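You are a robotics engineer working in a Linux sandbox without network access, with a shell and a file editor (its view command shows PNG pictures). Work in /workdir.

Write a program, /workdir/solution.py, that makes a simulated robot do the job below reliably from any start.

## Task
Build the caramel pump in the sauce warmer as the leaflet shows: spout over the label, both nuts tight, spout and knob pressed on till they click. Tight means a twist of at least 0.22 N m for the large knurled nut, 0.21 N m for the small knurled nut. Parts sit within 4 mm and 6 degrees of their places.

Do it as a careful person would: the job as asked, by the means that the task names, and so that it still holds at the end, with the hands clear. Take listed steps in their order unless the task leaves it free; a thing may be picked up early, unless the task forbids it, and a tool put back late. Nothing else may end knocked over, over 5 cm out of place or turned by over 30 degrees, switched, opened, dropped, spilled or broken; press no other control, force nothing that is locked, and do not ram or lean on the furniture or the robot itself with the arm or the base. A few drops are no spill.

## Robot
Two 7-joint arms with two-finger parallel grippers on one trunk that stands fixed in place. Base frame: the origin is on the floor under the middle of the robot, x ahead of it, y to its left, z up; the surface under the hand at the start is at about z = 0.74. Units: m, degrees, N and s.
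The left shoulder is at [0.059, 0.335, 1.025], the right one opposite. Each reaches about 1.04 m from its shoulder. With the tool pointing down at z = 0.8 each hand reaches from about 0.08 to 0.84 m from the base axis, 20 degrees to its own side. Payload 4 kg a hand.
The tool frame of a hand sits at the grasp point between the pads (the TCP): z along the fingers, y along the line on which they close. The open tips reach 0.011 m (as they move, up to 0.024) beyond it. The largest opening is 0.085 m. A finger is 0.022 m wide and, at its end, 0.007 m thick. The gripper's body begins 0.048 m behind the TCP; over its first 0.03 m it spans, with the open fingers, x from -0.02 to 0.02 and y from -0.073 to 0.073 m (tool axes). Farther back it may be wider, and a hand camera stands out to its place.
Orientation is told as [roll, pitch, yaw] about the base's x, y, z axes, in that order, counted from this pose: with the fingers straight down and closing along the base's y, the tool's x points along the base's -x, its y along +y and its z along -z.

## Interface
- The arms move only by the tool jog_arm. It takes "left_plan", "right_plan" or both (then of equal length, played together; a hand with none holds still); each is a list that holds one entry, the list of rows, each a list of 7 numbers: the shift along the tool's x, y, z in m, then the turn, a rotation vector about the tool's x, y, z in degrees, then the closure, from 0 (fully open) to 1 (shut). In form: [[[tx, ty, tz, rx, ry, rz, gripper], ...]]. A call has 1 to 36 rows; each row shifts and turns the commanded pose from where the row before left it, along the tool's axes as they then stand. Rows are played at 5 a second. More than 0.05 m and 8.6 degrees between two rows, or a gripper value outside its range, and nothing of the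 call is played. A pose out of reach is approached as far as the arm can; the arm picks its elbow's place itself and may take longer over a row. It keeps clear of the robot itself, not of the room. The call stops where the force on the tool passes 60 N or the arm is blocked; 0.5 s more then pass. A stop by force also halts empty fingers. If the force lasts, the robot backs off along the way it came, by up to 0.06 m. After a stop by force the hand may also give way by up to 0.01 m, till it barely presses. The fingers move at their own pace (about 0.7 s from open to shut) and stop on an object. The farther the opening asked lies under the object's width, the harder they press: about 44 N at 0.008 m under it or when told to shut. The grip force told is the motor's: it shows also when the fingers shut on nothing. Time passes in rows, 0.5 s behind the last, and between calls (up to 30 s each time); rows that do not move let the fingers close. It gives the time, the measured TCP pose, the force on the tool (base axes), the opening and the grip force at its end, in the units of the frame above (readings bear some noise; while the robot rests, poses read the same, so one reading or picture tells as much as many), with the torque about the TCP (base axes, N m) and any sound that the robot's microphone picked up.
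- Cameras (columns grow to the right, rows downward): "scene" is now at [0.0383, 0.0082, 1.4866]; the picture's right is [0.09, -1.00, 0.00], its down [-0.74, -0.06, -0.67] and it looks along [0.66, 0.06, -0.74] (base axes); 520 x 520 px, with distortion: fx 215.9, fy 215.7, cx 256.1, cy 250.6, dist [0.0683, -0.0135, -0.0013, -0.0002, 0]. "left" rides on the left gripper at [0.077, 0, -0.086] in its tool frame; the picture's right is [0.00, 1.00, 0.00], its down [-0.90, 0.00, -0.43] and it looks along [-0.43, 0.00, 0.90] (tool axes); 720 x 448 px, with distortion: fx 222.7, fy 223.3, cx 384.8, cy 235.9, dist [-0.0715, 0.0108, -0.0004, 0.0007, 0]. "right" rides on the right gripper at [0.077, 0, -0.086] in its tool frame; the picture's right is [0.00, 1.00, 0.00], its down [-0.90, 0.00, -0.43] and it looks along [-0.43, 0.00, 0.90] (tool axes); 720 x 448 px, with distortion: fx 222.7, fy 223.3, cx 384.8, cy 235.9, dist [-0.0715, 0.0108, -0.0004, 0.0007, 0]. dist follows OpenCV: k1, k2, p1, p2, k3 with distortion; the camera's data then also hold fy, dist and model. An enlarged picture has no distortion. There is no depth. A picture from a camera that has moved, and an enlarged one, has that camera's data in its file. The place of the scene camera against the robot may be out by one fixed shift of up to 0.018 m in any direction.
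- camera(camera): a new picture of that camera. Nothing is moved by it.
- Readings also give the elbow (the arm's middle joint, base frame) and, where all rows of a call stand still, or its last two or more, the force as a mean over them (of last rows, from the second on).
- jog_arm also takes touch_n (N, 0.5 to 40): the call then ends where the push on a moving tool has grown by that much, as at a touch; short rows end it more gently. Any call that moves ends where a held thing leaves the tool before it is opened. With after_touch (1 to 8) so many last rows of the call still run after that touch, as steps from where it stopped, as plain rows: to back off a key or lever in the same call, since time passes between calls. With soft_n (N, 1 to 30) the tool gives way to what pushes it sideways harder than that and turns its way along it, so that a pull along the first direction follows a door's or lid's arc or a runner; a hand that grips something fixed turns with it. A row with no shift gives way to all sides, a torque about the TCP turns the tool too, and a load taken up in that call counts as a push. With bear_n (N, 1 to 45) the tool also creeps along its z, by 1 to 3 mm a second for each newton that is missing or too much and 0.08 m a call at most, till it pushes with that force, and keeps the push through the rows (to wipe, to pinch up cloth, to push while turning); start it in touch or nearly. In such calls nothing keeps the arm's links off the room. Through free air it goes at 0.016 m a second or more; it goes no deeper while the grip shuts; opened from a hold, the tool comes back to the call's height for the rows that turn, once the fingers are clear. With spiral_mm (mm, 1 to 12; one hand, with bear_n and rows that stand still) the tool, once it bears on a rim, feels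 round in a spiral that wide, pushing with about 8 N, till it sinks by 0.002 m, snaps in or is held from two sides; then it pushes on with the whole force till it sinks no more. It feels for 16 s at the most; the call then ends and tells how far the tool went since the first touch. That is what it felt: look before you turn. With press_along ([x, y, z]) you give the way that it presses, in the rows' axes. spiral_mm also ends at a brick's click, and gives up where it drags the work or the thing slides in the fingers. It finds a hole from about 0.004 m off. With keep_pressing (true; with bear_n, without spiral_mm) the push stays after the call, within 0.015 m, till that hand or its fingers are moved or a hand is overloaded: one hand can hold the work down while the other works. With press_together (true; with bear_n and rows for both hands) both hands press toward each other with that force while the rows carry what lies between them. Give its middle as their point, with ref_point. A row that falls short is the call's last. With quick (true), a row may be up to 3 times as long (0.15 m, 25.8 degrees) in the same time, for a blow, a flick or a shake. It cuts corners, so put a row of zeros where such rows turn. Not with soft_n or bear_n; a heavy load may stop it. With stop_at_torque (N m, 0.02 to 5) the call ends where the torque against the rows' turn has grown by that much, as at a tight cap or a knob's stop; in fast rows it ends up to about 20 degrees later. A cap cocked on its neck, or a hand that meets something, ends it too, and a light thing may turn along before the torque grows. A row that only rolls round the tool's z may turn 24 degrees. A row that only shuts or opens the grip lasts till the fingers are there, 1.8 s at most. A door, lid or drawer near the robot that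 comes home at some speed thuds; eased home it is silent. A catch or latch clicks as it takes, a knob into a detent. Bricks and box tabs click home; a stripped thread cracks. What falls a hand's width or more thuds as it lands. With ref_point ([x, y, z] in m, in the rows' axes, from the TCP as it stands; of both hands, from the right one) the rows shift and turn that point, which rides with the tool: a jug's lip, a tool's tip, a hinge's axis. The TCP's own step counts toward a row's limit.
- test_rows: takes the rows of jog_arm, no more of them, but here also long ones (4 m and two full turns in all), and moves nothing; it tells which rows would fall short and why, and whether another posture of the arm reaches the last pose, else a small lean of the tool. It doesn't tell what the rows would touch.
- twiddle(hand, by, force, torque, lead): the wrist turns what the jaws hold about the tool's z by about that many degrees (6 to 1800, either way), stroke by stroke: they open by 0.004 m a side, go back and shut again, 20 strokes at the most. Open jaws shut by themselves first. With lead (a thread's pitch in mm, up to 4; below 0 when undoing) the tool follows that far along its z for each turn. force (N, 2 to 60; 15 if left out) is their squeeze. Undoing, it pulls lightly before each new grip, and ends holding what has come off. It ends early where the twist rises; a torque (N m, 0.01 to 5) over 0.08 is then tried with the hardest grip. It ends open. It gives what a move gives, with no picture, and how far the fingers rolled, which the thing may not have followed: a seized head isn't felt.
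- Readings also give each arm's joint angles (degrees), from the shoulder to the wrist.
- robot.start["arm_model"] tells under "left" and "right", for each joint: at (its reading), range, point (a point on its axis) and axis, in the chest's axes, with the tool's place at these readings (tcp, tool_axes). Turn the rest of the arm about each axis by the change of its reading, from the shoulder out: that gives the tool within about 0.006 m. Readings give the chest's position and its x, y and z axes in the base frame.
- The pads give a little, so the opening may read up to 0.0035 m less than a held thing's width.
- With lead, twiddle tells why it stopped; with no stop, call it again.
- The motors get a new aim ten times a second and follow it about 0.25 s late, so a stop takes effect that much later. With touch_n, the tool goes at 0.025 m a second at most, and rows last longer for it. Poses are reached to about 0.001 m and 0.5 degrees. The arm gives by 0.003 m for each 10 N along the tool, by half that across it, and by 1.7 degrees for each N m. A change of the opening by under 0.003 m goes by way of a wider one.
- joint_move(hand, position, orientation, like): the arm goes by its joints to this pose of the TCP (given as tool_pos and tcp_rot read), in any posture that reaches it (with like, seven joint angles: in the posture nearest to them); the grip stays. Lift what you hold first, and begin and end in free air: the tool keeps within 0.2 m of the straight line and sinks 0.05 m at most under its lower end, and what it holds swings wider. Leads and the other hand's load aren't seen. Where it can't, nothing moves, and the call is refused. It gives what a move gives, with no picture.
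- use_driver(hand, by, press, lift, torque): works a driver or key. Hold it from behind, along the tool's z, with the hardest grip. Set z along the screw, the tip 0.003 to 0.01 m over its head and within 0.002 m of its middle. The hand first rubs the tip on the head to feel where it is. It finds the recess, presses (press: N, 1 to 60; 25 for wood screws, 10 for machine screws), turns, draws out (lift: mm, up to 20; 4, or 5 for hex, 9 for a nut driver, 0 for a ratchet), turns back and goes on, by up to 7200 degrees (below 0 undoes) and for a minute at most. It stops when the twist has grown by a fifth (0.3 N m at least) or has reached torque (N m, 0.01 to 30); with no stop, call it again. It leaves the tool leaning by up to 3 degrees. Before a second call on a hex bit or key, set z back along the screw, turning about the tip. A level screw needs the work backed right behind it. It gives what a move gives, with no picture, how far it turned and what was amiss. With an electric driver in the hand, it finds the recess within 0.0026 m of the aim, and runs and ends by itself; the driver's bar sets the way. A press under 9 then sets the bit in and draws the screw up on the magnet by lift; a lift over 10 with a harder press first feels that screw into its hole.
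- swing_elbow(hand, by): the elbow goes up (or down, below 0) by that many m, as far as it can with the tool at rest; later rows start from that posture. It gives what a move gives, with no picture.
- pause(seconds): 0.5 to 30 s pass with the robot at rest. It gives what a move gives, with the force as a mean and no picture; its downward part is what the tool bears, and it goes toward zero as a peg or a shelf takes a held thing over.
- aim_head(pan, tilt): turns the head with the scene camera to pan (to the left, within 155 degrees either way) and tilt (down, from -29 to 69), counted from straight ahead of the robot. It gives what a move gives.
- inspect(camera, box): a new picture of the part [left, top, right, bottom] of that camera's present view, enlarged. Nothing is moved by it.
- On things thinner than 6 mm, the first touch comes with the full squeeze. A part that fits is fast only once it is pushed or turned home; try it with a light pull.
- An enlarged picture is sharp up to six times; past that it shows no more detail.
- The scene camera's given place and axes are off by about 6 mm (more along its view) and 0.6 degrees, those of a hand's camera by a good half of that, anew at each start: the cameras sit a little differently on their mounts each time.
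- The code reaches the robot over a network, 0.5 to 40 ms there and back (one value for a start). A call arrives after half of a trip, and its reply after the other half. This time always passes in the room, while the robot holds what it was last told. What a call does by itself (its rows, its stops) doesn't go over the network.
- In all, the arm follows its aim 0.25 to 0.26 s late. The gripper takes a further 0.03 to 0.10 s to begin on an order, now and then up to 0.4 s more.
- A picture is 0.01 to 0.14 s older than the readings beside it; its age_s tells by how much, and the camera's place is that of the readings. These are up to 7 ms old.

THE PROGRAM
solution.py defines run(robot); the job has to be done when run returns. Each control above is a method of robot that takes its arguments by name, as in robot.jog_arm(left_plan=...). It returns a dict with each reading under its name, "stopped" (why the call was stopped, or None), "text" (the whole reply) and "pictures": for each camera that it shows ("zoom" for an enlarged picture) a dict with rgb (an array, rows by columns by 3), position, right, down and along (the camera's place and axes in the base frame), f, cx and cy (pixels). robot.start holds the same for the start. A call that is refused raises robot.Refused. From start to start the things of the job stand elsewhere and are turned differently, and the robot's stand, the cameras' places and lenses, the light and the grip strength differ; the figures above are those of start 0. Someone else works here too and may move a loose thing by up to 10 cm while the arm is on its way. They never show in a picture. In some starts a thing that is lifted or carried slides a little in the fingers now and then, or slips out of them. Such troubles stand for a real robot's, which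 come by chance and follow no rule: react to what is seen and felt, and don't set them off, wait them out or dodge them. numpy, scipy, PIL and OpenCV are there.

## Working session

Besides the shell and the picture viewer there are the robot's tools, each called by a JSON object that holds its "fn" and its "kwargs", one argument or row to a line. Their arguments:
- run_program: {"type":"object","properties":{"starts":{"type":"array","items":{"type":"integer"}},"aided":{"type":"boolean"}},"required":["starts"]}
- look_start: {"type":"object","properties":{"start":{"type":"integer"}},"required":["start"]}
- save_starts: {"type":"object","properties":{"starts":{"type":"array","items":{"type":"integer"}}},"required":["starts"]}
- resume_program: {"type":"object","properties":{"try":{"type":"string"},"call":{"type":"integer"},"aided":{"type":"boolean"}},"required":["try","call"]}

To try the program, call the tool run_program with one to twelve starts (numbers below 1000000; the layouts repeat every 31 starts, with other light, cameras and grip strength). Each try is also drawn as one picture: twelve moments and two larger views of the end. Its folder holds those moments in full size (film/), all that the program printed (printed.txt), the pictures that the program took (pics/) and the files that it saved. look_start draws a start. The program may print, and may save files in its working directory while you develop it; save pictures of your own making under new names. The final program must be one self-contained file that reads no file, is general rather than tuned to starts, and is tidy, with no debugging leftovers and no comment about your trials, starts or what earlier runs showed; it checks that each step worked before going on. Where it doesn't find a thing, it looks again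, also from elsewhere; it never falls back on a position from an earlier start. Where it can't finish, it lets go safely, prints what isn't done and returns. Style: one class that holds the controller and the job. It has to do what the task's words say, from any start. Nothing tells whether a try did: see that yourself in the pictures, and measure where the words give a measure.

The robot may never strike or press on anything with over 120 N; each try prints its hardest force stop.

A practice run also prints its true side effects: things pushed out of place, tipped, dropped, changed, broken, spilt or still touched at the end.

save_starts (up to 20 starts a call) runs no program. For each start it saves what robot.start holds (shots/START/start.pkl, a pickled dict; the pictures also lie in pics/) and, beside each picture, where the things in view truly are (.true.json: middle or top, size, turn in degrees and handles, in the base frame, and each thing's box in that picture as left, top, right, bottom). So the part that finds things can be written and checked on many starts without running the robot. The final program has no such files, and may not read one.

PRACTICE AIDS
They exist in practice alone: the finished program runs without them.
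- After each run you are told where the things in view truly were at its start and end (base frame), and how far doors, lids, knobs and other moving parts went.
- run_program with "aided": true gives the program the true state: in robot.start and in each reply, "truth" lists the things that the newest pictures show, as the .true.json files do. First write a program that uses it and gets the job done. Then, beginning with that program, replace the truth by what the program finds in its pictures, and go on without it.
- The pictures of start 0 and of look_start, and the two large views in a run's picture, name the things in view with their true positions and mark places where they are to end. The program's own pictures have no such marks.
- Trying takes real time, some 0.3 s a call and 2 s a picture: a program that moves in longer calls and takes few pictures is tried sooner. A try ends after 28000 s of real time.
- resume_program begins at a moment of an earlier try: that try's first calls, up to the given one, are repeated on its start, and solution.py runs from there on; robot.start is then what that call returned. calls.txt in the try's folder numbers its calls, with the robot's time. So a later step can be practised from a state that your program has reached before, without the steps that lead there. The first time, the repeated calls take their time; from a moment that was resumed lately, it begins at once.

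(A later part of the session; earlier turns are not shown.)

```bash
cd /workdir; cat src/00_head.py src/10_models.py src/20_motion.py
```

```text
"""Builds the caramel pump in the sauce warmer, in the order of the leaflet.

Every thing has a small model made of boxes and cylinders.  The hand cameras find a thing by
matching its model's edges and colours; a planner then picks a hand and a grasp that suit both
the place where it lies and its seat, by way of the table where it has to be stood up or passed
to the other hand.  Lengths are in metres (the model tables in millimetres), angles in degrees,
and poses are 4 x 4 matrices in the base frame.
"""
from contextlib import suppress
from itertools import product
from types import SimpleNamespace

import cv2
import numpy as np
from scipy.ndimage import distance_transform_edt, gaussian_filter1d
from scipy.spatial import ConvexHull
from scipy.spatial.transform import Rotation

MM = 0.001
TABLE = 0.74
X, Y, Z = np.eye(3)
HANDS = ('left', 'right')
SIDE = {'left': 1, 'right': -1}
SHOULDER = np.array([0.06, 0.33, 1.025])
UPPER_ARM, FOREARM, WRIST_TO_TCP = 0.4208, 0.3143, 0.3095
JOINT_LIMITS = np.array([[-100, -30, -1, 9, -130, 15, -150], [75, 115, 1, 135, 130, 112, 150]])
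FULL_OPENING = 0.085
FINGERS_DOWN = np.diag([-1.0, 1.0, -1.0])
MAP_CORNER, MAP_CELLS = np.array([0.1, -0.9]), (1100, 1700)
WORK_AREA = np.array([[0.27, -0.76], [1.03, 0.62]])
SUPPORTS = ('warmer', 'drying board', 'cover', 'well', 'first collar', 'second collar')
BALLS = ('large ball', 'small ball')
STOOD_FIRST = ('well', 'body', 'small nut', 'large nut', 'knob')
PIXELS_PER_METRE = 1500
SURE, LIKELY, FAINT = 0.55, 0.38, 0.15
RELAY_COST = 5


# ---------------------------------------------------------------------------------- geometry

def turn(vector):
    """Rotation matrix (or matrices) of a rotation vector in degrees."""
    return Rotation.from_rotvec(np.radians(vector)).as_matrix()


def angles(matrix):
    """Rotation vector in degrees of a rotation matrix."""
    return np.degrees(Rotation.from_matrix(matrix).as_rotvec())


def frame(origin=(0, 0, 0), rotation=np.eye(3)):
    origin, rotation = np.asarray(origin, float), np.asarray(rotation)
    pose = np.zeros(np.broadcast_shapes(origin.shape[:-1], rotation.shape[:-2]) + (4, 4))
    pose[..., :3, :3], pose[..., :3, 3], pose[..., 3, 3] = rotation, origin, 1
    return pose


def place(pose, points):
    """Points given in the pose's frame, in the frame around it."""
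    return points @ np.swapaxes(pose[..., :3, :3], -1, -2) + pose[..., None, :3, 3]


def shifted(pose, shift):
    return frame(pose[..., :3, 3] + shift, pose[..., :3, :3])


def backed(pose, distance):
    """A tool pose drawn back along its fingers."""
    return shifted(pose, -np.asarray(distance)[..., None] * pose[..., :3, 2])


def norm(vectors):
    return np.sqrt(dot(vectors, vectors))


def unit(vectors):
    return vectors / np.maximum(norm(vectors), 1e-12)[..., None]


def dot(a, b):
    return np.einsum('...i,...i', a, b)


def between(a, b):
    return np.degrees(np.arccos(np.clip(dot(unit(a), unit(b)), -1, 1)))


def swing(a, b):
    """Rotation vector of the shortest turn from direction a to direction b."""
    return unit(np.cross(a, b)) * between(a, b)[..., None]


def wrap(degrees):
    return (degrees + 180) % 360 - 180


def grid(*axes):
    return np.stack(np.meshgrid(*axes, indexing='ij'), -1).reshape(-1, len(axes))


def spread(low, high, step):
    return np.linspace(low, high, int(np.ceil(abs(high - low) / step - 1e-6)) + 1)


# ------------------------------------------------------------------------------------- solids

def box(x, y, z, colour=None):
    """A solid box from its three ranges in mm."""
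    limits = np.sort([x, y, z]) * MM
    return SimpleNamespace(shape='box', pose=frame(limits.mean(1)), colour=colour,
                           half=np.diff(limits)[:, 0] / 2)


def rod(start, end, radius, colour=None):
    """A solid cylinder between two points in mm."""
    start, end = np.array(start) * MM, np.array(end) * MM
    return SimpleNamespace(shape='rod', pose=frame((start + end) / 2, turn(swing(Z, end - start))),
                           half=np.array([radius * MM, radius * MM, norm(end - start) / 2]),
                           colour=colour)


def post(radius, low, high, colour=None, x=0):
    return rod((x, 0, low), (x, 0, high), radius, colour)


def sphere(radius, colour):
    return SimpleNamespace(shape='ball', pose=frame(radius * MM * Z), colour=colour,
                           half=np.full(3, radius * MM))


def tub(outer, inner, floor, height, colour):
    """The four walls and the floor of an open box, from its half sizes in mm."""
    (a, b), (c, d) = outer, inner
    return ([box((-c, c), (-d, d), (0, floor), colour)]
            + [box((s * c, s * a), (-b, b), (0, height), colour) for s in (-1, 1)]
            + [box((-a, a), (s * d, s * b), (0, height), colour) for s in (-1, 1)])


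def moved(solids, pose):
    return [SimpleNamespace(**{**vars(solid), 'pose': pose @ solid.pose}) for solid in solids]


def surface(solid, step):
    """Points on a solid's surface, about a step apart."""
    a, b, c = solid.half
    if solid.shape == 'box':
        points = grid(spread(-a, a, step), spread(-b, b, step), spread(-c, c, step))
        points = points[(np.abs(points) > solid.half - 1e-9).any(1)]
    else:
        rings = [(a, z) for z in spread(-c, c, step)]
        rings += [(r, z) for r in spread(0, a, step)[:-1] for z in (-c, c)]
        if solid.shape == 'ball':
            rings = [(a * np.sin(t), a * np.cos(t)) for t in spread(0, np.pi, 0.8)]
        points = np.array([(r * np.cos(t), r * np.sin(t), z) for r, z in rings
                           for t in spread(0, 2 * np.pi, min(0.53, step / max(r, 1e-6)))[1:]])
    return place(solid.pose, points)


def distance_to(solids, points):
    """How far each point is from the nearest solid; zero inside."""
    nearest = np.full(points.shape[:-1], np.inf)
    for solid in solids:
        local = np.abs((points - solid.pose[:3, 3]) @ solid.pose[:3, :3])
        if solid.shape == 'box':
            apart = norm(np.maximum(local - solid.half, 0))
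        elif solid.shape == 'rod':
            apart = np.hypot(np.maximum(norm(local[..., :2]) - solid.half[0], 0),
                             np.maximum(local[..., 2] - solid.half[2], 0))
        else:
            apart = np.maximum(norm(local) - solid.half[0], 0)
        nearest = np.minimum(nearest, apart)
    return nearest


def first_hit(solids, eyes, points, shrink=0.0):
    """Which solid each ray from an eye through a point meets first (-1 for none), and where:
    0 at the eye, 1 at the point."""
    which, where = np.full(points.shape[:-1], -1), np.full(points.shape[:-1], np.inf)
    for index, solid in enumerate(solids):
        half = solid.half - shrink
        if half.min() <= 0:
            continue
        start = (eyes - solid.pose[:3, 3]) @ solid.pose[:3, :3] / half
        ray = (points - eyes) @ solid.pose[:3, :3] / half + 1e-12
        curved = {'box': 0, 'rod': 2, 'ball': 3}[solid.shape]
        enter, leave = 0.0, np.inf
        for axis in range(curved, 3):
            middle, reach = -start[..., axis] / ray[..., axis], np.abs(1 / ray[..., axis])
            enter, leave = np.maximum(enter, middle - reach), np.minimum(leave, middle + reach)
        if curved:
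            start, ray = start[..., :curved], ray[..., :curved]
            middle = -dot(start, ray) / dot(ray, ray)
            reach = np.sqrt(np.maximum(middle ** 2 - (dot(start, start) - 1) / dot(ray, ray), 0))
            enter, leave = np.maximum(enter, middle - reach), np.minimum(leave, middle + reach)
        hit = (enter < leave) & (enter < where)
        which, where = np.where(hit, index, which), np.where(hit, enter, where)
    return which, where


def fingertip(opening):
    """How far the fingertips reach beyond the TCP at this opening."""
    return -0.0325 + np.sqrt(0.0571 ** 2 - (opening / 2 - 0.0055) ** 2)


def finger_solids(opening):
    half, tip = opening / 2 / MM, fingertip(opening) / MM
    return [box((-x, x), (s * (half + inner), s * (half + outer)), (tip - back, tip - front))
            for s in (-1, 1) for x, inner, outer, front, back in
            ((11, 0, 7.5, 0, 38), (8, 7, 14, 8, 38), (14, 0, 22, 37, 46), (14, 0, 32, 44, 56), (18, 0, 40, 56, 70))]


HAND_SOLIDS = [box((-20, 20), (-66, 66), (-95, -50)), post(44, -150, -70), post(47, -350, -150),
               box((40, 97), (-18, 18), (-125, -78)), box((20, 80), (-46, 46), (-185, -130)),
               box((-55, -30), (-22, 22), (-120, -80))]
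CAMERA_MOUNT = frame((0.077, 0, -0.086), turn(-25.5 * Y) @ turn(90 * Z))


# ------------------------------------------------------------------------------------- models
# An edge is a row of points, each with its direction and, for the flank of a round thing, the
# radius by which the outline stands off.

def line(start, end, radius=0):
    start, end = np.array(start, float), np.array(end, float)
    count = int(np.clip(norm(end - start) / 2.5, 2, 20))
    points = start + (np.arange(count)[:, None] + 0.5) / count * (end - start)
    return np.c_[points * MM, np.tile([*unit(end - start), radius * MM], (count, 1))]


def flanks(start, end, radius):
    return np.vstack([line(start, end, radius), line(end, start, radius)])


def ring(radius, z, x=0, y=0):
    around = spread(0, 2 * np.pi, max(0.16, 2 / radius))[1:]
    out = np.c_[np.cos(around), np.sin(around), 0 * around]
    return np.c_[(radius * out + [x, y, z]) * MM, np.cross(Z, out), 0 * around]


def drum(radius, low, high, x=0):
    return np.vstack([ring(radius, low, x), ring(radius, high, x),
                      flanks((x, 0, low), (x, 0, high), radius)])


def border(a, b, z, corner=2):
    """The four sides of a level rectangle, without its corners."""
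    return np.vstack([line((s * a, s * (corner - b), z), (s * a, s * (b - corner), z)) for s in (1, -1)]
                     + [line((s * (a - corner), s * b, z), (s * (corner - a), s * b, z)) for s in (1, -1)])


def globe(radius, z):
    edge = ring(radius, z)
    edge[:, :2], edge[:, 6] = 0, radius * MM
    return edge


def site(centre, width, depths, closing=Y, offsets=(0,), cost=0, hold='firm'):
    """A place for the pads, in mm: how far the fingertips may pass it (best first), the line
    along which they close, and how far off their middle it may lie.  Only a firm hold puts a part
    in; a makeshift one, or a light pinch with the very tips, serves to get it out of a corner."""
    return SimpleNamespace(centre=np.array(centre) * MM, width=width * MM, depths=depths,
                           closing=closing, offsets=offsets, cost=cost, hold=hold,
                           opening=(width + (4 if hold == 'pinch' else 8)) * MM)


def model(name, solids, edges, anchor, rests=((0, 0, 0),), symmetry=1, two_ended=False, sites=(),
          mouth=()):
    """A thing: its solids and edges, a point with a telling colour (and another when it lies), the
    turns in which it can rest, how many turns about z leave it the same, where to take it, and
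    lines on the rim and in the opening of its hollow end."""
    points = np.vstack([surface(solid, max(0.005, solid.half.max() / 10)) for solid in solids])
    size, centre = np.ptp(points, axis=0).max(), (points.min(0) + points.max(0)) / 2
    chance = np.random.default_rng(0)
    inner = [place(solid.pose, solid.half * chance.uniform(-0.55, 0.55, (90 // len(solids), 3)))
             for solid in solids]
    outer = points[chance.integers(len(points), size=120)]
    outer = outer + unit(chance.normal(size=outer.shape)) * (0.004 + size / 25)
    rests = [frame([*-(rotation @ anchor[0])[:2] * MM, -(points @ rotation[2]).min()], rotation)
             for rotation in turn(rests)]
    turns = frame(rotation=turn(np.arange(symmetry)[:, None] * 360 / symmetry * Z))
    if two_ended:
        turns = np.vstack([turns, turns @ frame(2 * centre, turn(180 * Y))])
    return SimpleNamespace(
        name=name, solids=solids, edges=np.vstack(edges), points=points, size=size, centre=centre,
        hulls=[surface(solid, 1) for solid in solids], probes=np.vstack([*inner, outer]),
        anchor=np.array(anchor[0]) * MM, anchor_colours=anchor[1:], rests=rests, symmetry=symmetry,
        turns=turns, sites=sites, mouth=[edge[None, :, :3] for edge in mouth], sketches=None, choices=None, pose=None, last_seen=None, leads=[],
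        missed_at=np.zeros(3), misses=0, dropped=False, laid=False, may_lie=name in ('spout', 'plunger', 'spring'),
        enough=LIKELY if name in ('spout', 'plunger', 'spring', *BALLS) else SURE)


ROUND = 24
ANY_WAY_UP = ((0, 0, 0), (0, 90, 0), (0, 180, 0))
ASIDE = (0, -5, 5)


def endwise(height):
    return site((0, 0, height / 2), height, (3,), Z, cost=4, hold='makeshift')


def nut(name, radius, bore, thread):
    return model(name, [post(radius, 0, 18, 'steel'), post(bore, 17, 18.1), post(thread, -0.1, 1)],
                 [ring(radius - 1, 18), ring(bore, 18), ring(radius - 1, 0), ring(thread, 0),
                  flanks((0, 0, 1), (0, 0, 17), radius)],
                 ((0, 0, 9), 'steel'), ANY_WAY_UP, ROUND,
                 sites=[site((0, 0, 9), 2 * radius - 1, (7, 5, 3, 1), offsets=ASIDE), endwise(18)],
                 mouth=(ring(radius - 2.2, 0), ring(thread - 1.1, 0)))


def ball(name, radius):
    return model(name, [sphere(radius, 'shiny')], [globe(0.95 * radius, radius)],
                 ((0, 0, radius), 'shiny'), symmetry=ROUND,
                 sites=[site((0, 0, radius), 2 * radius, (radius - 2, 3.5, 2.5), offsets=ASIDE)]
                 + [site((0, 0, radius), 2 * radius, depths, turn(slope * X) @ Y, ASIDE, 3, 'pinch')
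                    for slope, depths in ((0, (2.5,)), (10, (2.5,)), (19, (1.5,)))])


def collar(name):
    return model(name, [post(12, 0, 12, 'yellow'), post(6.75, -0.1, 12.1)],
                 [drum(12, 0, 12), ring(6.75, 0), ring(6.75, 12)],
                 ((0, 0, 6), 'yellow'), ANY_WAY_UP[:2], ROUND, True,
                 [site((0, 0, 6), 24, (4, 2.5, 1), offsets=ASIDE), endwise(12)])


def leaflet():
    lean = frame((-0.0955, 0, 0), turn(28 * Y))
    sheet = [box((0, 3), (-210, 210), (z, z + 30), 'other') for z in range(0, 300, 30)]
    rim = np.vstack([line((0, -210, z), (0, 210, z)) for z in (0, 300)]
                    + [line((0, y, 0), (0, y, 300)) for y in (-210, 210)])
    return model('leaflet', moved(sheet, lean)
                 + [box((-96, 96), (-210, 210), (0, 3), 'other'), box((40, 80), (-150, 150), (3, 230))],
                 [np.c_[place(lean, rim[:, :3]), rim[:, 3:6] @ lean[:3, :3].T, rim[:, 6]],
                  border(96, 210, 2.4)], ((0, 0, 0), 'other'))


def catalogue():
    """All things on the table, the ones that are easiest to tell first."""
    cups = ((-110, 7.5, 4.9, 22), (-60, 6, 3.3, 22), (-5, 8, 8, 26), (50, 16.5, 13, 19), (110, 10, 6.9, 26))
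    bends = ((0, 0, 23), (0, 0, 56.2), (-73.4, 0, 56.2), (-84.4, 0, 37.7))
    return [
        leaflet(),
        model('warmer',
              tub((100, 65), (66.5, 29.5), 12, 80, 'steel')
              + [box((-11, 11), (s * 65, s * 87), (0, 8), 'steel') for s in (-1, 1)]
< truncated lines 344-458 >
...   cost = spot.cost + 0.5 * rank + 0.1 * np.abs(offset)
        found += [SimpleNamespace(pose=poses[i], site=spot, cost=cost[i], approach=approach[i])
                  for i in np.flatnonzero(clear)]
    return found


# Colours as logarithms of red over green, blue over green and brightness, once the table is
# brought to its usual blue: the middle and the spread of each, and the same in a glare.
COLOURS = {'table': ((-0.26, 0.28, 0), (0.19, 0.19, 9)), 'steel': ((0, 0, 0), (0.17, 0.17, 9)),
           'white': ((0, 0, 0.7), (0.14, 0.14, 0.55)), 'black': ((0, 0, -0.7), (0.18, 0.18, 0.7)),
           'cream': ((0.08, -0.22, 0), (0.12, 0.15, 9)), 'yellow': ((0.15, -1.0, 0), (0.25, 0.6, 9)),
           'brown': ((0.43, -0.3, 0), (0.25, 0.33, 9)), 'red': ((0.8, -0.35, 0), (0.5, 0.5, 9)),
           'mirror': ((-0.08, 0.08, 0), (0.25, 0.25, 9))}
BLEACHED = {'yellow': ((0.03, -0.42, 0.5), (0.17, 0.32, 0.35)), 'cream': ((0, -0.05, 0.6), (0.12, 0.15, 0.35))}
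CHANNELS = [*COLOURS, 'other', 'shiny']
EDGE, DIRECTIONS = len(CHANNELS), 8
SIGHT_LINES = unit(np.array([p for p in grid(*[range(-3, 4)] * 3) if np.abs(p).max() == 3], float))


def likeness(shades, middle, width):
    return 1 / (1 + norm((shades - np.float32(middle)) / np.float32(width)) ** 6)


def outline(thing, eyes):
    """A thing's edge points as seen from each eye in its own frame, and which of them show."""
    centres, tangents, radii = np.split(thing.edges, [3, 6], axis=1)
    points = centres + radii * unit(np.cross(tangents, eyes[:, None] - centres))
    return points, first_hit(thing.solids, eyes[:, None], points, 0.7 * MM)[1] > 1


def templates(thing, eyes):
    """What each eye in a thing's frame should see: points, the direction of the edge at each
    (if it is one), and the channel that should answer there, with the hidden ones (-1) last."""
    points, shown = outline(thing, eyes)
    tangents = np.broadcast_to(thing.edges[:, 3:6], points.shape)
    shown &= norm(np.cross(tangents, unit(points - eyes[:, None]))) > 0.25
    probes = np.broadcast_to(thing.probes, (len(eyes), *thing.probes.shape))
    colours = np.array([CHANNELS.index(s.colour) if s.colour else -1 for s in thing.solids] + [0])
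    met = colours[first_hit(thing.solids, eyes[:, None], probes)[0]]
    met[(first_hit(thing.solids, eyes[:, None], probes, -2 * MM)[0] >= 0) & (met == 0)] = -1
    channels = np.hstack([np.where(shown, EDGE, -1), met])
    order = np.argsort((channels < 0) + np.arange(channels.shape[1]) * 0.618 % 1)
    rows = np.arange(len(eyes))[:, None]
    return (np.float32(np.hstack([points, probes]))[rows, order],
            np.float32(np.hstack([tangents, 0 * probes]))[rows, order], channels[rows, order])


class PumpBuilder:
    """The controller of the two arms and the job that they do."""

    def __init__(self, robot):
        self.robot = robot
        self.readings = robot.start
        self.aim = {hand: self.pose(hand) for hand in HANDS}
        self.opening = dict.fromkeys(HANDS, FULL_OPENING)
        self.lens = {hand: robot.start['pictures'][hand] for hand in HANDS}
        self.mount_error = {hand: np.eye(4) for hand in HANDS}
        self.hand_points = np.vstack([surface(solid, 0.016) for solid in HAND_SOLIDS])
        self.cast = {}
        self.table_sides = None
        self.things = {thing.name: thing for thing in catalogue()}
        self.built = []
        self.failed_grasps = []
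        self.held = None
        self.active = None
        self.snapped = False

    # ------------------------------------------------------------------------------ moving

    def call(self, control, **arguments):
        reply = getattr(self.robot, control)(**arguments)
        if 'left_tool_pos' in reply:
            self.readings = reply
        self.snapped |= any(sound in str(reply.get('heard')) for sound in ('snap', 'click'))
        return reply

    def pose(self, hand):
        rotation = Rotation.from_euler('xyz', self.readings[f'{hand}_tcp_rot'], degrees=True)
        return frame(self.readings[f'{hand}_tool_pos'], rotation.as_matrix() @ FINGERS_DOWN)

    def gap(self, hand):
        return self.readings[f'{hand}_opening']

    def follow(self, hand, poses, step=0.04, still=0, **options):
        """Move straight from pose to pose; True if the hand got to the last one."""
        closure = float(np.clip(1 - self.opening[hand] / FULL_OPENING, 0, 1))
        rows, last = [], self.aim[hand]
        for pose in poses:
            shift, spin = pose[:3, 3] - last[:3, 3], angles(last[:3, :3].T @ pose[:3, :3])
            count = max(1, int(np.ceil(max(norm(shift) / step, norm(spin) / 8) - 1e-6)))
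            for i in range(count):
                axes = last[:3, :3] @ turn(spin * i / count)
                rows.append([*(shift @ axes / count).tolist(), *(spin / count).tolist(), closure])
            last = pose
        rows += [[0.0] * 6 + [closure]] * still
        for first in range(0, len(rows), 36):
            reply = self.call('jog_arm', **{f'{hand}_plan': [rows[first:first + 36]]}, **options)
            self.check_hold(hand)
            upset = reply['stopped'] or any('out of reach' in key for key in reply)
            if upset:
                break
        now = self.pose(hand)
        arrived = (not upset and norm(now[:3, 3] - last[:3, 3]) < 0.009
                   and norm(angles(now[:3, :3].T @ last[:3, :3])) < 2.5)
        self.aim[hand] = last if arrived and 'bear_n' not in options else now
        return arrived

    def check_hold(self, hand):
        """Break off if the held thing has just left the fingers; its place is then unknown."""
        thing, lost = self.held, 'left the tool' in str(self.readings['stopped'])
        if thing and (lost or self.gap(hand) < thing.least_gap):
            thing.last_seen = place(self.pose(hand) @ thing.grip, thing.centre[None])[0]
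            thing.pose, thing.dropped, thing.may_lie = None, True, True
            self.held, self.aim[hand] = None, self.pose(hand)
            self.set_fingers(hand, thing.grip_opening)
            raise InterruptedError(f'The {thing.name} slipped out of the fingers.')

    def settle(self, hand, goal, tolerance=0.0006):
        """Go slowly to a near pose, and correct until the hand is that close across z."""
        for _ in range(7):
            if not self.follow(hand, [goal], step=0.008, still=1):
                return False
            now = self.pose(hand)
            error, spin = now[:3, 3] - goal[:3, 3], angles(now[:3, :3] @ goal[:3, :3].T)
            if norm(error[:2]) < tolerance and abs(error[2]) < 0.0012 and norm(spin) < 0.5:
                break
            self.aim[hand] = frame(goal[:3, 3] + 0.4 * error, turn(0.7 * spin) @ goal[:3, :3])
        return True

    def set_fingers(self, hand, opening):
        self.opening[hand] = opening
        self.follow(hand, [self.aim[hand]])

    def joints(self, hand, poses):
        """Joint angles that reach these poses with the elbow up, and whether the arm can."""
        mirror = np.array([1, SIDE[hand], 1])
        along, across = poses[..., :3, 2] * mirror, poses[..., :3, 1] * mirror * SIDE[hand]
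        reach = poses[..., :3, 3] * mirror - WRIST_TO_TCP * along - SHOULDER
        azimuth = np.arctan2(reach[..., 1], reach[..., 0])
        cosine = (dot(reach, reach) - UPPER_ARM ** 2 - FOREARM ** 2) / (2 * UPPER_ARM * FOREARM)
        elbow = np.arccos(np.clip(cosine, -1, 1))
        shoulder = (np.arctan2(norm(reach[..., :2]), reach[..., 2])
                    - np.arctan2(FOREARM * np.sin(elbow), UPPER_ARM + FOREARM * np.cos(elbow)))
        out = np.stack([np.cos(azimuth), np.sin(azimuth), 0 * azimuth], -1)
        slope = (shoulder + elbow)[..., None]
        forearm = np.sin(slope) * out + np.cos(slope) * Z
        hinge, bend = np.cross(Z, out), unit(np.cross(forearm, along))
        twist = np.arctan2(dot(np.cross(hinge, bend), forearm), dot(hinge, bend))
        roll = np.arctan2(dot(np.cross(bend, -across), along), dot(bend, -across))
        joints = np.degrees(np.stack([-azimuth, shoulder, 0 * elbow, elbow, twist,
                                      np.radians(between(forearm, along)), roll], -1))
        within = ((joints > JOINT_LIMITS[0]) & (joints < JOINT_LIMITS[1])).all(-1)
        return joints, within & (norm(poses[..., :2, 3]) > 0.28)

    @staticmethod
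    def least_bend(joints):
        """The bend left in the wrist should the elbow swing round; at zero the wrist flips over."""
        elbow, twist, bend = np.radians(np.moveaxis(joints[..., 3:6], -1, 0))
        cone = np.arctan2(UPPER_ARM * np.sin(elbow), FOREARM + UPPER_ARM * np.cos(elbow))
        cosine = np.cos(cone) * np.cos(bend) - np.sin(cone) * np.sin(bend) * np.cos(twist)
        return np.degrees(np.arccos(cosine) - cone)

    def height_map(self, margin, without=()):
        """The top of whatever stands within the margin of each millimetre of the table."""
        tops = []
        for thing in self.things.values():
            if thing.pose is not None and thing is not self.held and thing.name not in without:
                for points in thing.hulls:
                    points = place(thing.pose, points)
                    tops.append((points[:, 2].max(), (points[:, 1::-1] - MAP_CORNER[::-1]) / MM))
        heights = np.full(MAP_CELLS, TABLE, np.float32)
        for top, outline in sorted(tops, key=lambda item: item[0]):
            outline = cv2.convexHull(np.round(outline).astype(np.int32))
            cv2.fillConvexPoly(heights, outline, float(top))
            cv2.polylines(heights, [outline], True, float(top), 2 * round(margin / MM) + 1)
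        return heights

    @staticmethod
    def clearance(heights, points):
        """How far each set of points stays above a height map, or above each of several."""
        cells = np.rint((points[..., :2] - MAP_CORNER) / MM).astype(int)
        cells = np.clip(cells, 0, np.array(MAP_CELLS) - 1)
        return (points[..., 2] - heights[..., cells[..., 0], cells[..., 1]]).min(-1)

    @staticmethod
    def finger_points(opening):
        return np.vstack([surface(solid, 0.008) for solid in finger_solids(opening)])

    def route(self, hand, goal, margin):
        """Poses from the hand's aim to the goal that pass over or by everything, or None."""
        start = self.aim[hand]
        points = [self.hand_points, self.finger_points(self.gap(hand))]
        if self.held:
            points.append(place(self.held.grip, self.held.points))
        points, heights = np.vstack(points), self.height_map(margin)
        a, b = start[:3, 3], goal[:3, 3]
        lean = swing(start[:3, 2], goal[:3, 2])
        twist = angles((turn(lean) @ start[:3, :3]).T @ goal[:3, :3])[2]
        roll = self.joints(hand, start)[0][6]
        roll += 360 * round((self.readings[f'{hand}_joint angles'][6] - roll) / 360)
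        rolled = self.joints(hand, goal)[0][6] - roll
        twist += 360 * round((SIDE[hand] * rolled - twist) / 360)
        inward = unit((SHOULDER * [1, SIDE[hand], 1] - (a + b) / 2) * [1, 1, 0])
        aside = unit(np.cross(Z, b - a))
        floor = min(a[2], b[2]) if self.held else max(min(a[2], b[2]), TABLE + 0.15)
        best = None
        detours = 0 * Z, 0.08 * inward, -0.1 * inward, 0.2 * inward, 0.12 * aside, -0.12 * aside
        for detour, pace in product(detours, (0, 0.9, -0.9)):
            length = norm((b - a)[:2]) + 1.5 * norm(detour)
            count = int(max(length / 0.03, (abs(twist) + norm(lean)) / 7.5)) + 1
            share = np.linspace(0, 1, 3 * count + 1)[:, None]
            leaned = share + pace * share * (1 - share)
            poses = frame(a + share * (b - a) + np.sin(np.pi * share) * detour,
                          turn(leaned * lean) @ start[:3, :3] @ turn(share * twist * Z))
            needed = poses[:, 2, 3] + 0.015 - self.clearance(heights, place(poses, points))
            needed = np.array([needed[max(0, 3 * i - 2):3 * i + 3].max() for i in range(count + 1)])
            needed[[0, -1]] = np.maximum(needed[[0, -1]], [a[2], b[2]])
            poses = poses[::3]
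            apart = norm(poses[:, None, :2, 3] - poses[None, :, :2, 3])
            needed = (needed - 1.2 * apart).max(1)
            for rank, lowest in enumerate((floor, max(a[2], b[2]), min(floor, TABLE + 0.1), TABLE)):
                poses[:, 2, 3] = np.maximum(needed, lowest)
                joints = self.joints(hand, poses)[0]
                if joints[:, 3].min() > 5 and joints[:, 5].max() < 116:
                    beyond = np.maximum(JOINT_LIMITS[0] - joints, joints - JOINT_LIMITS[1])
                    awkward = max(0, beyond.max(), 10 - self.least_bend(joints).min(),
                                  min(8, *joints[[0, -1], 1]) - joints[:, 1].min())
                    climb = max(0, needed.max() - max(a[2], b[2], floor))
                    cost = 1.5 * norm(detour) + 0.01 * abs(pace) + 0.02 * (rank + awkward) + 2 * climb
                    if best is None or cost < best[0]:
                        best = cost, [*poses.copy(), goal]
            if best and best[0] < 0.05 + 1.5 * norm(detour):
                break

    def needs_reset(self, hand):
        """Whether an idle arm has flipped over in its shoulder or its wrist, or is about to."""
        swivel, shoulder, twist, _, _, wrist, _ = self.readings[f'{hand}_joint angles']
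        flipped = abs(swivel) > 125 or wrist < -5 or (shoulder < 10 and abs(twist) > 60)
        return flipped and not self.held

    def travel(self, hand, goal):
        """Take a hand to a pose in free air, with the other arm out of the way."""
        if self.active not in (None, hand):
            self.park(self.active)
        for _ in range(2):
            if self.needs_reset(hand):
                self.park(hand, afresh=True)
            self.active = hand
            path = self.route(hand, goal, 0.012) or self.route(hand, goal, 0.004)
            if path is None:
                return False
            arrived = self.follow(hand, path, step=0.03 if self.held else 0.045, still=1)
            if self.readings['stopped'] or arrived and not self.needs_reset(hand):
                break
        return arrived

    def park(self, hand, afresh=False):
        """Draw an arm back to its own side, and give it its usual posture again."""
        rest = frame((0.42, 0.58 * SIDE[hand], 1.08), turn(180 * Z) @ FINGERS_DOWN)
        self.active = None
        if afresh or not self.travel(hand, rest) or abs(self.readings[f'{hand}_joint angles'][2]) > 35:
            self.follow(hand, [shifted(self.aim[hand], max(0, 1.08 - self.aim[hand][2, 3]) * Z)])
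            with suppress(self.robot.Refused):
                self.call('joint_move', hand=hand, position=rest[:3, 3].tolist(),
                          orientation=[0, 0, 180], like=self.joints(hand, rest)[0].tolist())
            self.aim[hand] = self.pose(hand)
        self.active = None
```

```bash
cd /workdir; sed -n 125,250p src/10_models.py
```

```text
        leaflet(),
        model('warmer',
              tub((100, 65), (66.5, 29.5), 12, 80, 'steel')
              + [box((-11, 11), (s * 65, s * 87), (0, 8), 'steel') for s in (-1, 1)]
              + [rod((0, y, 8), (0, y, 10.5), 4.5) for y in (-77, 77)],
              [border(99.4, 62.9, 80, 12), border(68, 31, 80, 6), *(ring(4.3, 10.5, 0, y) for y in (-77, 77))],
              ((83, 0, 80), 'steel')),
        model('drying board',
              [box((-135, 135), (-35, 35), (0, 8), 'white')]
              + [post(radius, 8, top, x=x) for x, radius, _, top in cups],
              [border(135.5, 35.5, 6.5)] + [ring(r, top, x) for x, *radii, top in cups for r in set(radii)],
              ((-32, 0, 8), 'white')),
        model('well', tub((65, 28), (62.8, 25.8), 4, 94, 'cream'),
              [border(65, 28, 94, 6), border(62.8, 25.8, 94, 6), border(65, 28, 0, 6)]
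              + [line((x, y, 4), (x, y, 90)) for x in (-64, 64) for y in (-27, 27)],
              ((0, 0, 47), 'cream'), ((0, 0, 0), (90, 0, 0), (0, 90, 0), (180, 0, 0)), 2,
              sites=[site((0, 0, 84), 56, (12, 8, 3)), site((0, 0, 12), 56, (8,), cost=1),
                     *(site((45, 0, z), 56, (10,), cost=3) for z in (15, 47, 80)),
                     site((63.9, 0, 86), 2.2, (10, 5), X, cost=6)],
              mouth=(border(63.9, 26.9, 94, 8), border(45, 12, 94))),
        model('cover',
              [box((-65, 65), (-28, 28), (0, 10), 'black'), post(17.4, -0.1, 10.1, x=28),
               post(11.5, -0.1, 10.1, x=-36)],
              [border(65, 28, 10), border(65, 28, 0), ring(17.4, 10, 28), ring(11.5, 10, -36)],
              ((-7, 0, 5), 'black'),
              sites=[site((x, 0, 5), 56, (3.5, 2, 0), cost=cost) for x, cost in ((-8, 0), (-14, 1), (4, 1))]),
        model('body',
              [box((-61, 61), (-24, 24), (0, 10), 'steel'),
               post(15.5, 10, 113, 'mirror', 28), post(20, 87, 91, x=28), post(17, 91, 110, x=28),
               post(9.7, 10, 113, 'mirror', -36), post(14.5, 87, 91, x=-36), post(11, 91, 110, x=-36)],
              [border(61, 24, 10, 7), border(61, 24, 0, 7), ring(15.5, 113, 28), ring(13.7, 113, 28),
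               ring(9.7, 113, -36), ring(8.3, 113, -36), flanks((28, 0, 12), (28, 0, 86), 15.5),
               flanks((-36, 0, 12), (-36, 0, 86), 9.7)],
              ((-6, 0, 5), 'steel'), ((0, 0, 0), (93, 0, 0), (-93, 0, 0)),
              sites=[site((28, 0, 104), 33.5, (8, 5, 2), X), site((28, 0, 55), 31, (10, 5), X, cost=2)]),
        model('knob', [post(19, 2, 19.5, 'brown'), post(16.8, 0, 24, 'brown'), post(5, -0.1, 1)],
              [ring(17.3, 22), ring(19, 2), ring(17, 0), ring(5, 0), flanks((0, 0, 2), (0, 0, 19), 19)],
              ((0, 0, 12), 'brown'), ANY_WAY_UP, ROUND,
              sites=[site((0, 0, 12), 37.5, (9, 6, 3), offsets=ASIDE), endwise(24)],
              mouth=(ring(9, 0), ring(2.5, 0))),
        collar('first collar'),
        collar('second collar'),
        model('spout',
              [post(7, 0, 20, 'steel'), post(7.3, 4.5, 7.5, 'red'), post(10.5, 20, 23)]
              + [rod(a, b, 6.4, 'steel') for a, b in zip(bends, bends[1:])],
              [ring(7.6, 4), ring(7.6, 7.3), ring(10.8, 19.8), ring(10.8, 23.2), ring(4.5, 0),
               flanks((0, 0, 8), (0, 0, 19), 7.5), flanks((0, 0, 25), (0, 0, 46), 6.4),
               flanks((-11, 0, 56.2), (-66, 0, 56.2), 6.4), flanks((-77, 0, 50.1), bends[3], 6.4)],
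              ((0, 0, 6), 'red'), ((97, 0, 0), (-97, 0, 0)),
              sites=[site((x, 0, 56.2), 12.8, (5, 4, 3), turn(slope * X) @ Z, ASIDE, cost)
                     for x, cost in ((-26, 0), (-38, 2), (-52, 5)) for slope in (-7, 0, 7)]
              + [site(centre, width, (4, 2), turn(slant * Y) @ turn(slope * Z) @ X, ASIDE, 5, 'makeshift')
                 for centre, width, slant in (((0, 0, 7), 14.6, 0), ((-82, 0, 41.7), 12.8, 30.7))
                 for slope in (-10, 0, 10)]),
        model('plunger',
              [post(12.5, 0, 12, 'white'), post(12.7, 4, 8, 'red'), post(5, 12, 76, 'mirror'),
               post(3.8, 76, 88, 'mirror')],
              [drum(12.5, 0, 12), ring(12.6, 4), ring(12.6, 8), ring(3.8, 88),
               flanks((0, 0, 14), (0, 0, 75), 5), flanks((0, 0, 77), (0, 0, 87), 3.8)],
              ((0, 0, 6), 'steel', 'red'), ((0, 0, 0), (0, 96.5, 0)), ROUND,
              sites=[site((0, 0, 66), 10, (12, 6, 3.5, 2), offsets=ASIDE),
                     site((0, 0, 46), 10, (6, 4, 2), offsets=ASIDE, cost=1),
                     site((0, 0, 6), 25, (4, 1), offsets=ASIDE, cost=2),
                     site((9, 0, 6), 12, (1.5,), Z, ASIDE, 4, 'makeshift')]),
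        nut('large nut', 22, 6.25, 17),
        nut('small nut', 15.5, 8.15, 11),
        model('spring', [post(12, 0, 55, 'shiny'), post(8, -0.1, 55.1)],
              [drum(11.7, 0.5, 54.5), ring(9.7, 0.5), ring(9.7, 54.5)],
              ((0, 0, 27.5), 'shiny'), ANY_WAY_UP[:2], ROUND, True,
              [site((0, 0, 44), 24, (9, 5, 2), offsets=ASIDE), site((0, 0, 27.5), 55, (8, 4), Z, cost=4)]),
        ball('large ball', 9),
        ball('small ball', 6.5),
    ]


def step(part, base, offset, entry, release, seat, pressed=False):
    return SimpleNamespace(part=part, base=base, offset=offset * MM, entry=TABLE + entry * MM,
                           release=TABLE + release * MM, seat=TABLE + seat * MM, pressed=pressed)


# The leaflet: each part, what it goes on and how far along that, and the heights of its foot
# over the table where it enters, where it is let go and where it ends.
STEPS = [step('well', 'warmer', 0, 80, 12, 12), step('body', 'well', 0, 106, 16, 16),
         step('small ball', 'body', -36, 129, 129, 25), step('large ball', 'body', 28, 129, 129, 26),
         step('spring', 'body', 28, 129, 101, 46), step('plunger', 'body', 28, 129, 101, 101),
         step('cover', 'body', 0, 129, 120, 107),
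         step('small nut', 'body', -36, 129, 124, 124), step('large nut', 'body', 28, 129, 124, 124),
         step('spout', 'small nut', 0, 135, 115, 115, pressed=True),
         step('first collar', 'plunger', 0, 189, 172, 135),
         step('second collar', 'plunger', 0, 189, 172, 147),
         step('knob', 'plunger', 0, 189, 178, 178, pressed=True)]
OVER_THE_ROD = ('cover', 'large nut')
# Parts that end deep in a tube: how far from the axis they glint, the tube's bore, and the least
# brightness of the glint against the tube's wall.
GLINTS = {'small ball': (1.5, 8.3, 0.35), 'large ball': (1.5, 13.7, 0.45), 'spring': (10.6, 13.7, 1.15)}
NUT_TIGHT, NUT_TORQUE, NUT_PITCH = TABLE + 117 * MM, 0.3, 2.4
TILTS = np.r_[-165:-60:15, -60:60:10, 60:181:15]


def grasps(thing):
    """All tool poses in a thing's frame that take it by a site without touching it elsewhere,
    with the site, the cost and the length of the straight approach of each."""
    found = []
    for spot in thing.sites:
        ahead = unit(np.cross(spot.closing, X if abs(spot.closing[0]) < 0.5 else Y))
        sides = (1,) if thing.symmetry == ROUND else (1, -1)
        side, tilt, rank, offset = grid(sides, TILTS, range(len(spot.depths)), spot.offsets).T
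        closing = side[:, None] * spot.closing
        along = turn(tilt[:, None] * spot.closing) @ ahead
        axes = np.stack([np.cross(closing, along), closing, along], -1)
        short = fingertip(spot.width) - np.array(spot.depths)[rank] * MM
        poses = frame(spot.centre - along * short[:, None] + axes[..., 0] * offset[:, None] * MM, axes)
        points = place(np.linalg.inv(poses), thing.points)
        hand = finger_solids(spot.opening) + HAND_SOLIDS
        clear = distance_to(hand, points).min(1) > 0.3 * (spot.opening - spot.width)
        clear &= distance_to(finger_solids(spot.width + 2 * MM), points).min(1) > 0
        nearest = np.where(norm(points[..., :2]) < 0.035, points[..., 2], 1).min(1)
        approach = np.clip(fingertip(spot.width) - nearest + 0.012, 0.03, 0.07)
        cost = spot.cost + 0.5 * rank + 0.1 * np.abs(offset)
        found += [SimpleNamespace(pose=poses[i], site=spot, cost=cost[i], approach=approach[i])
                  for i in np.flatnonzero(clear)]
    return found


# Colours as logarithms of red over green, blue over green and brightness, once the table is
# brought to its usual blue: the middle and the spread of each, and the same in a glare.
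```

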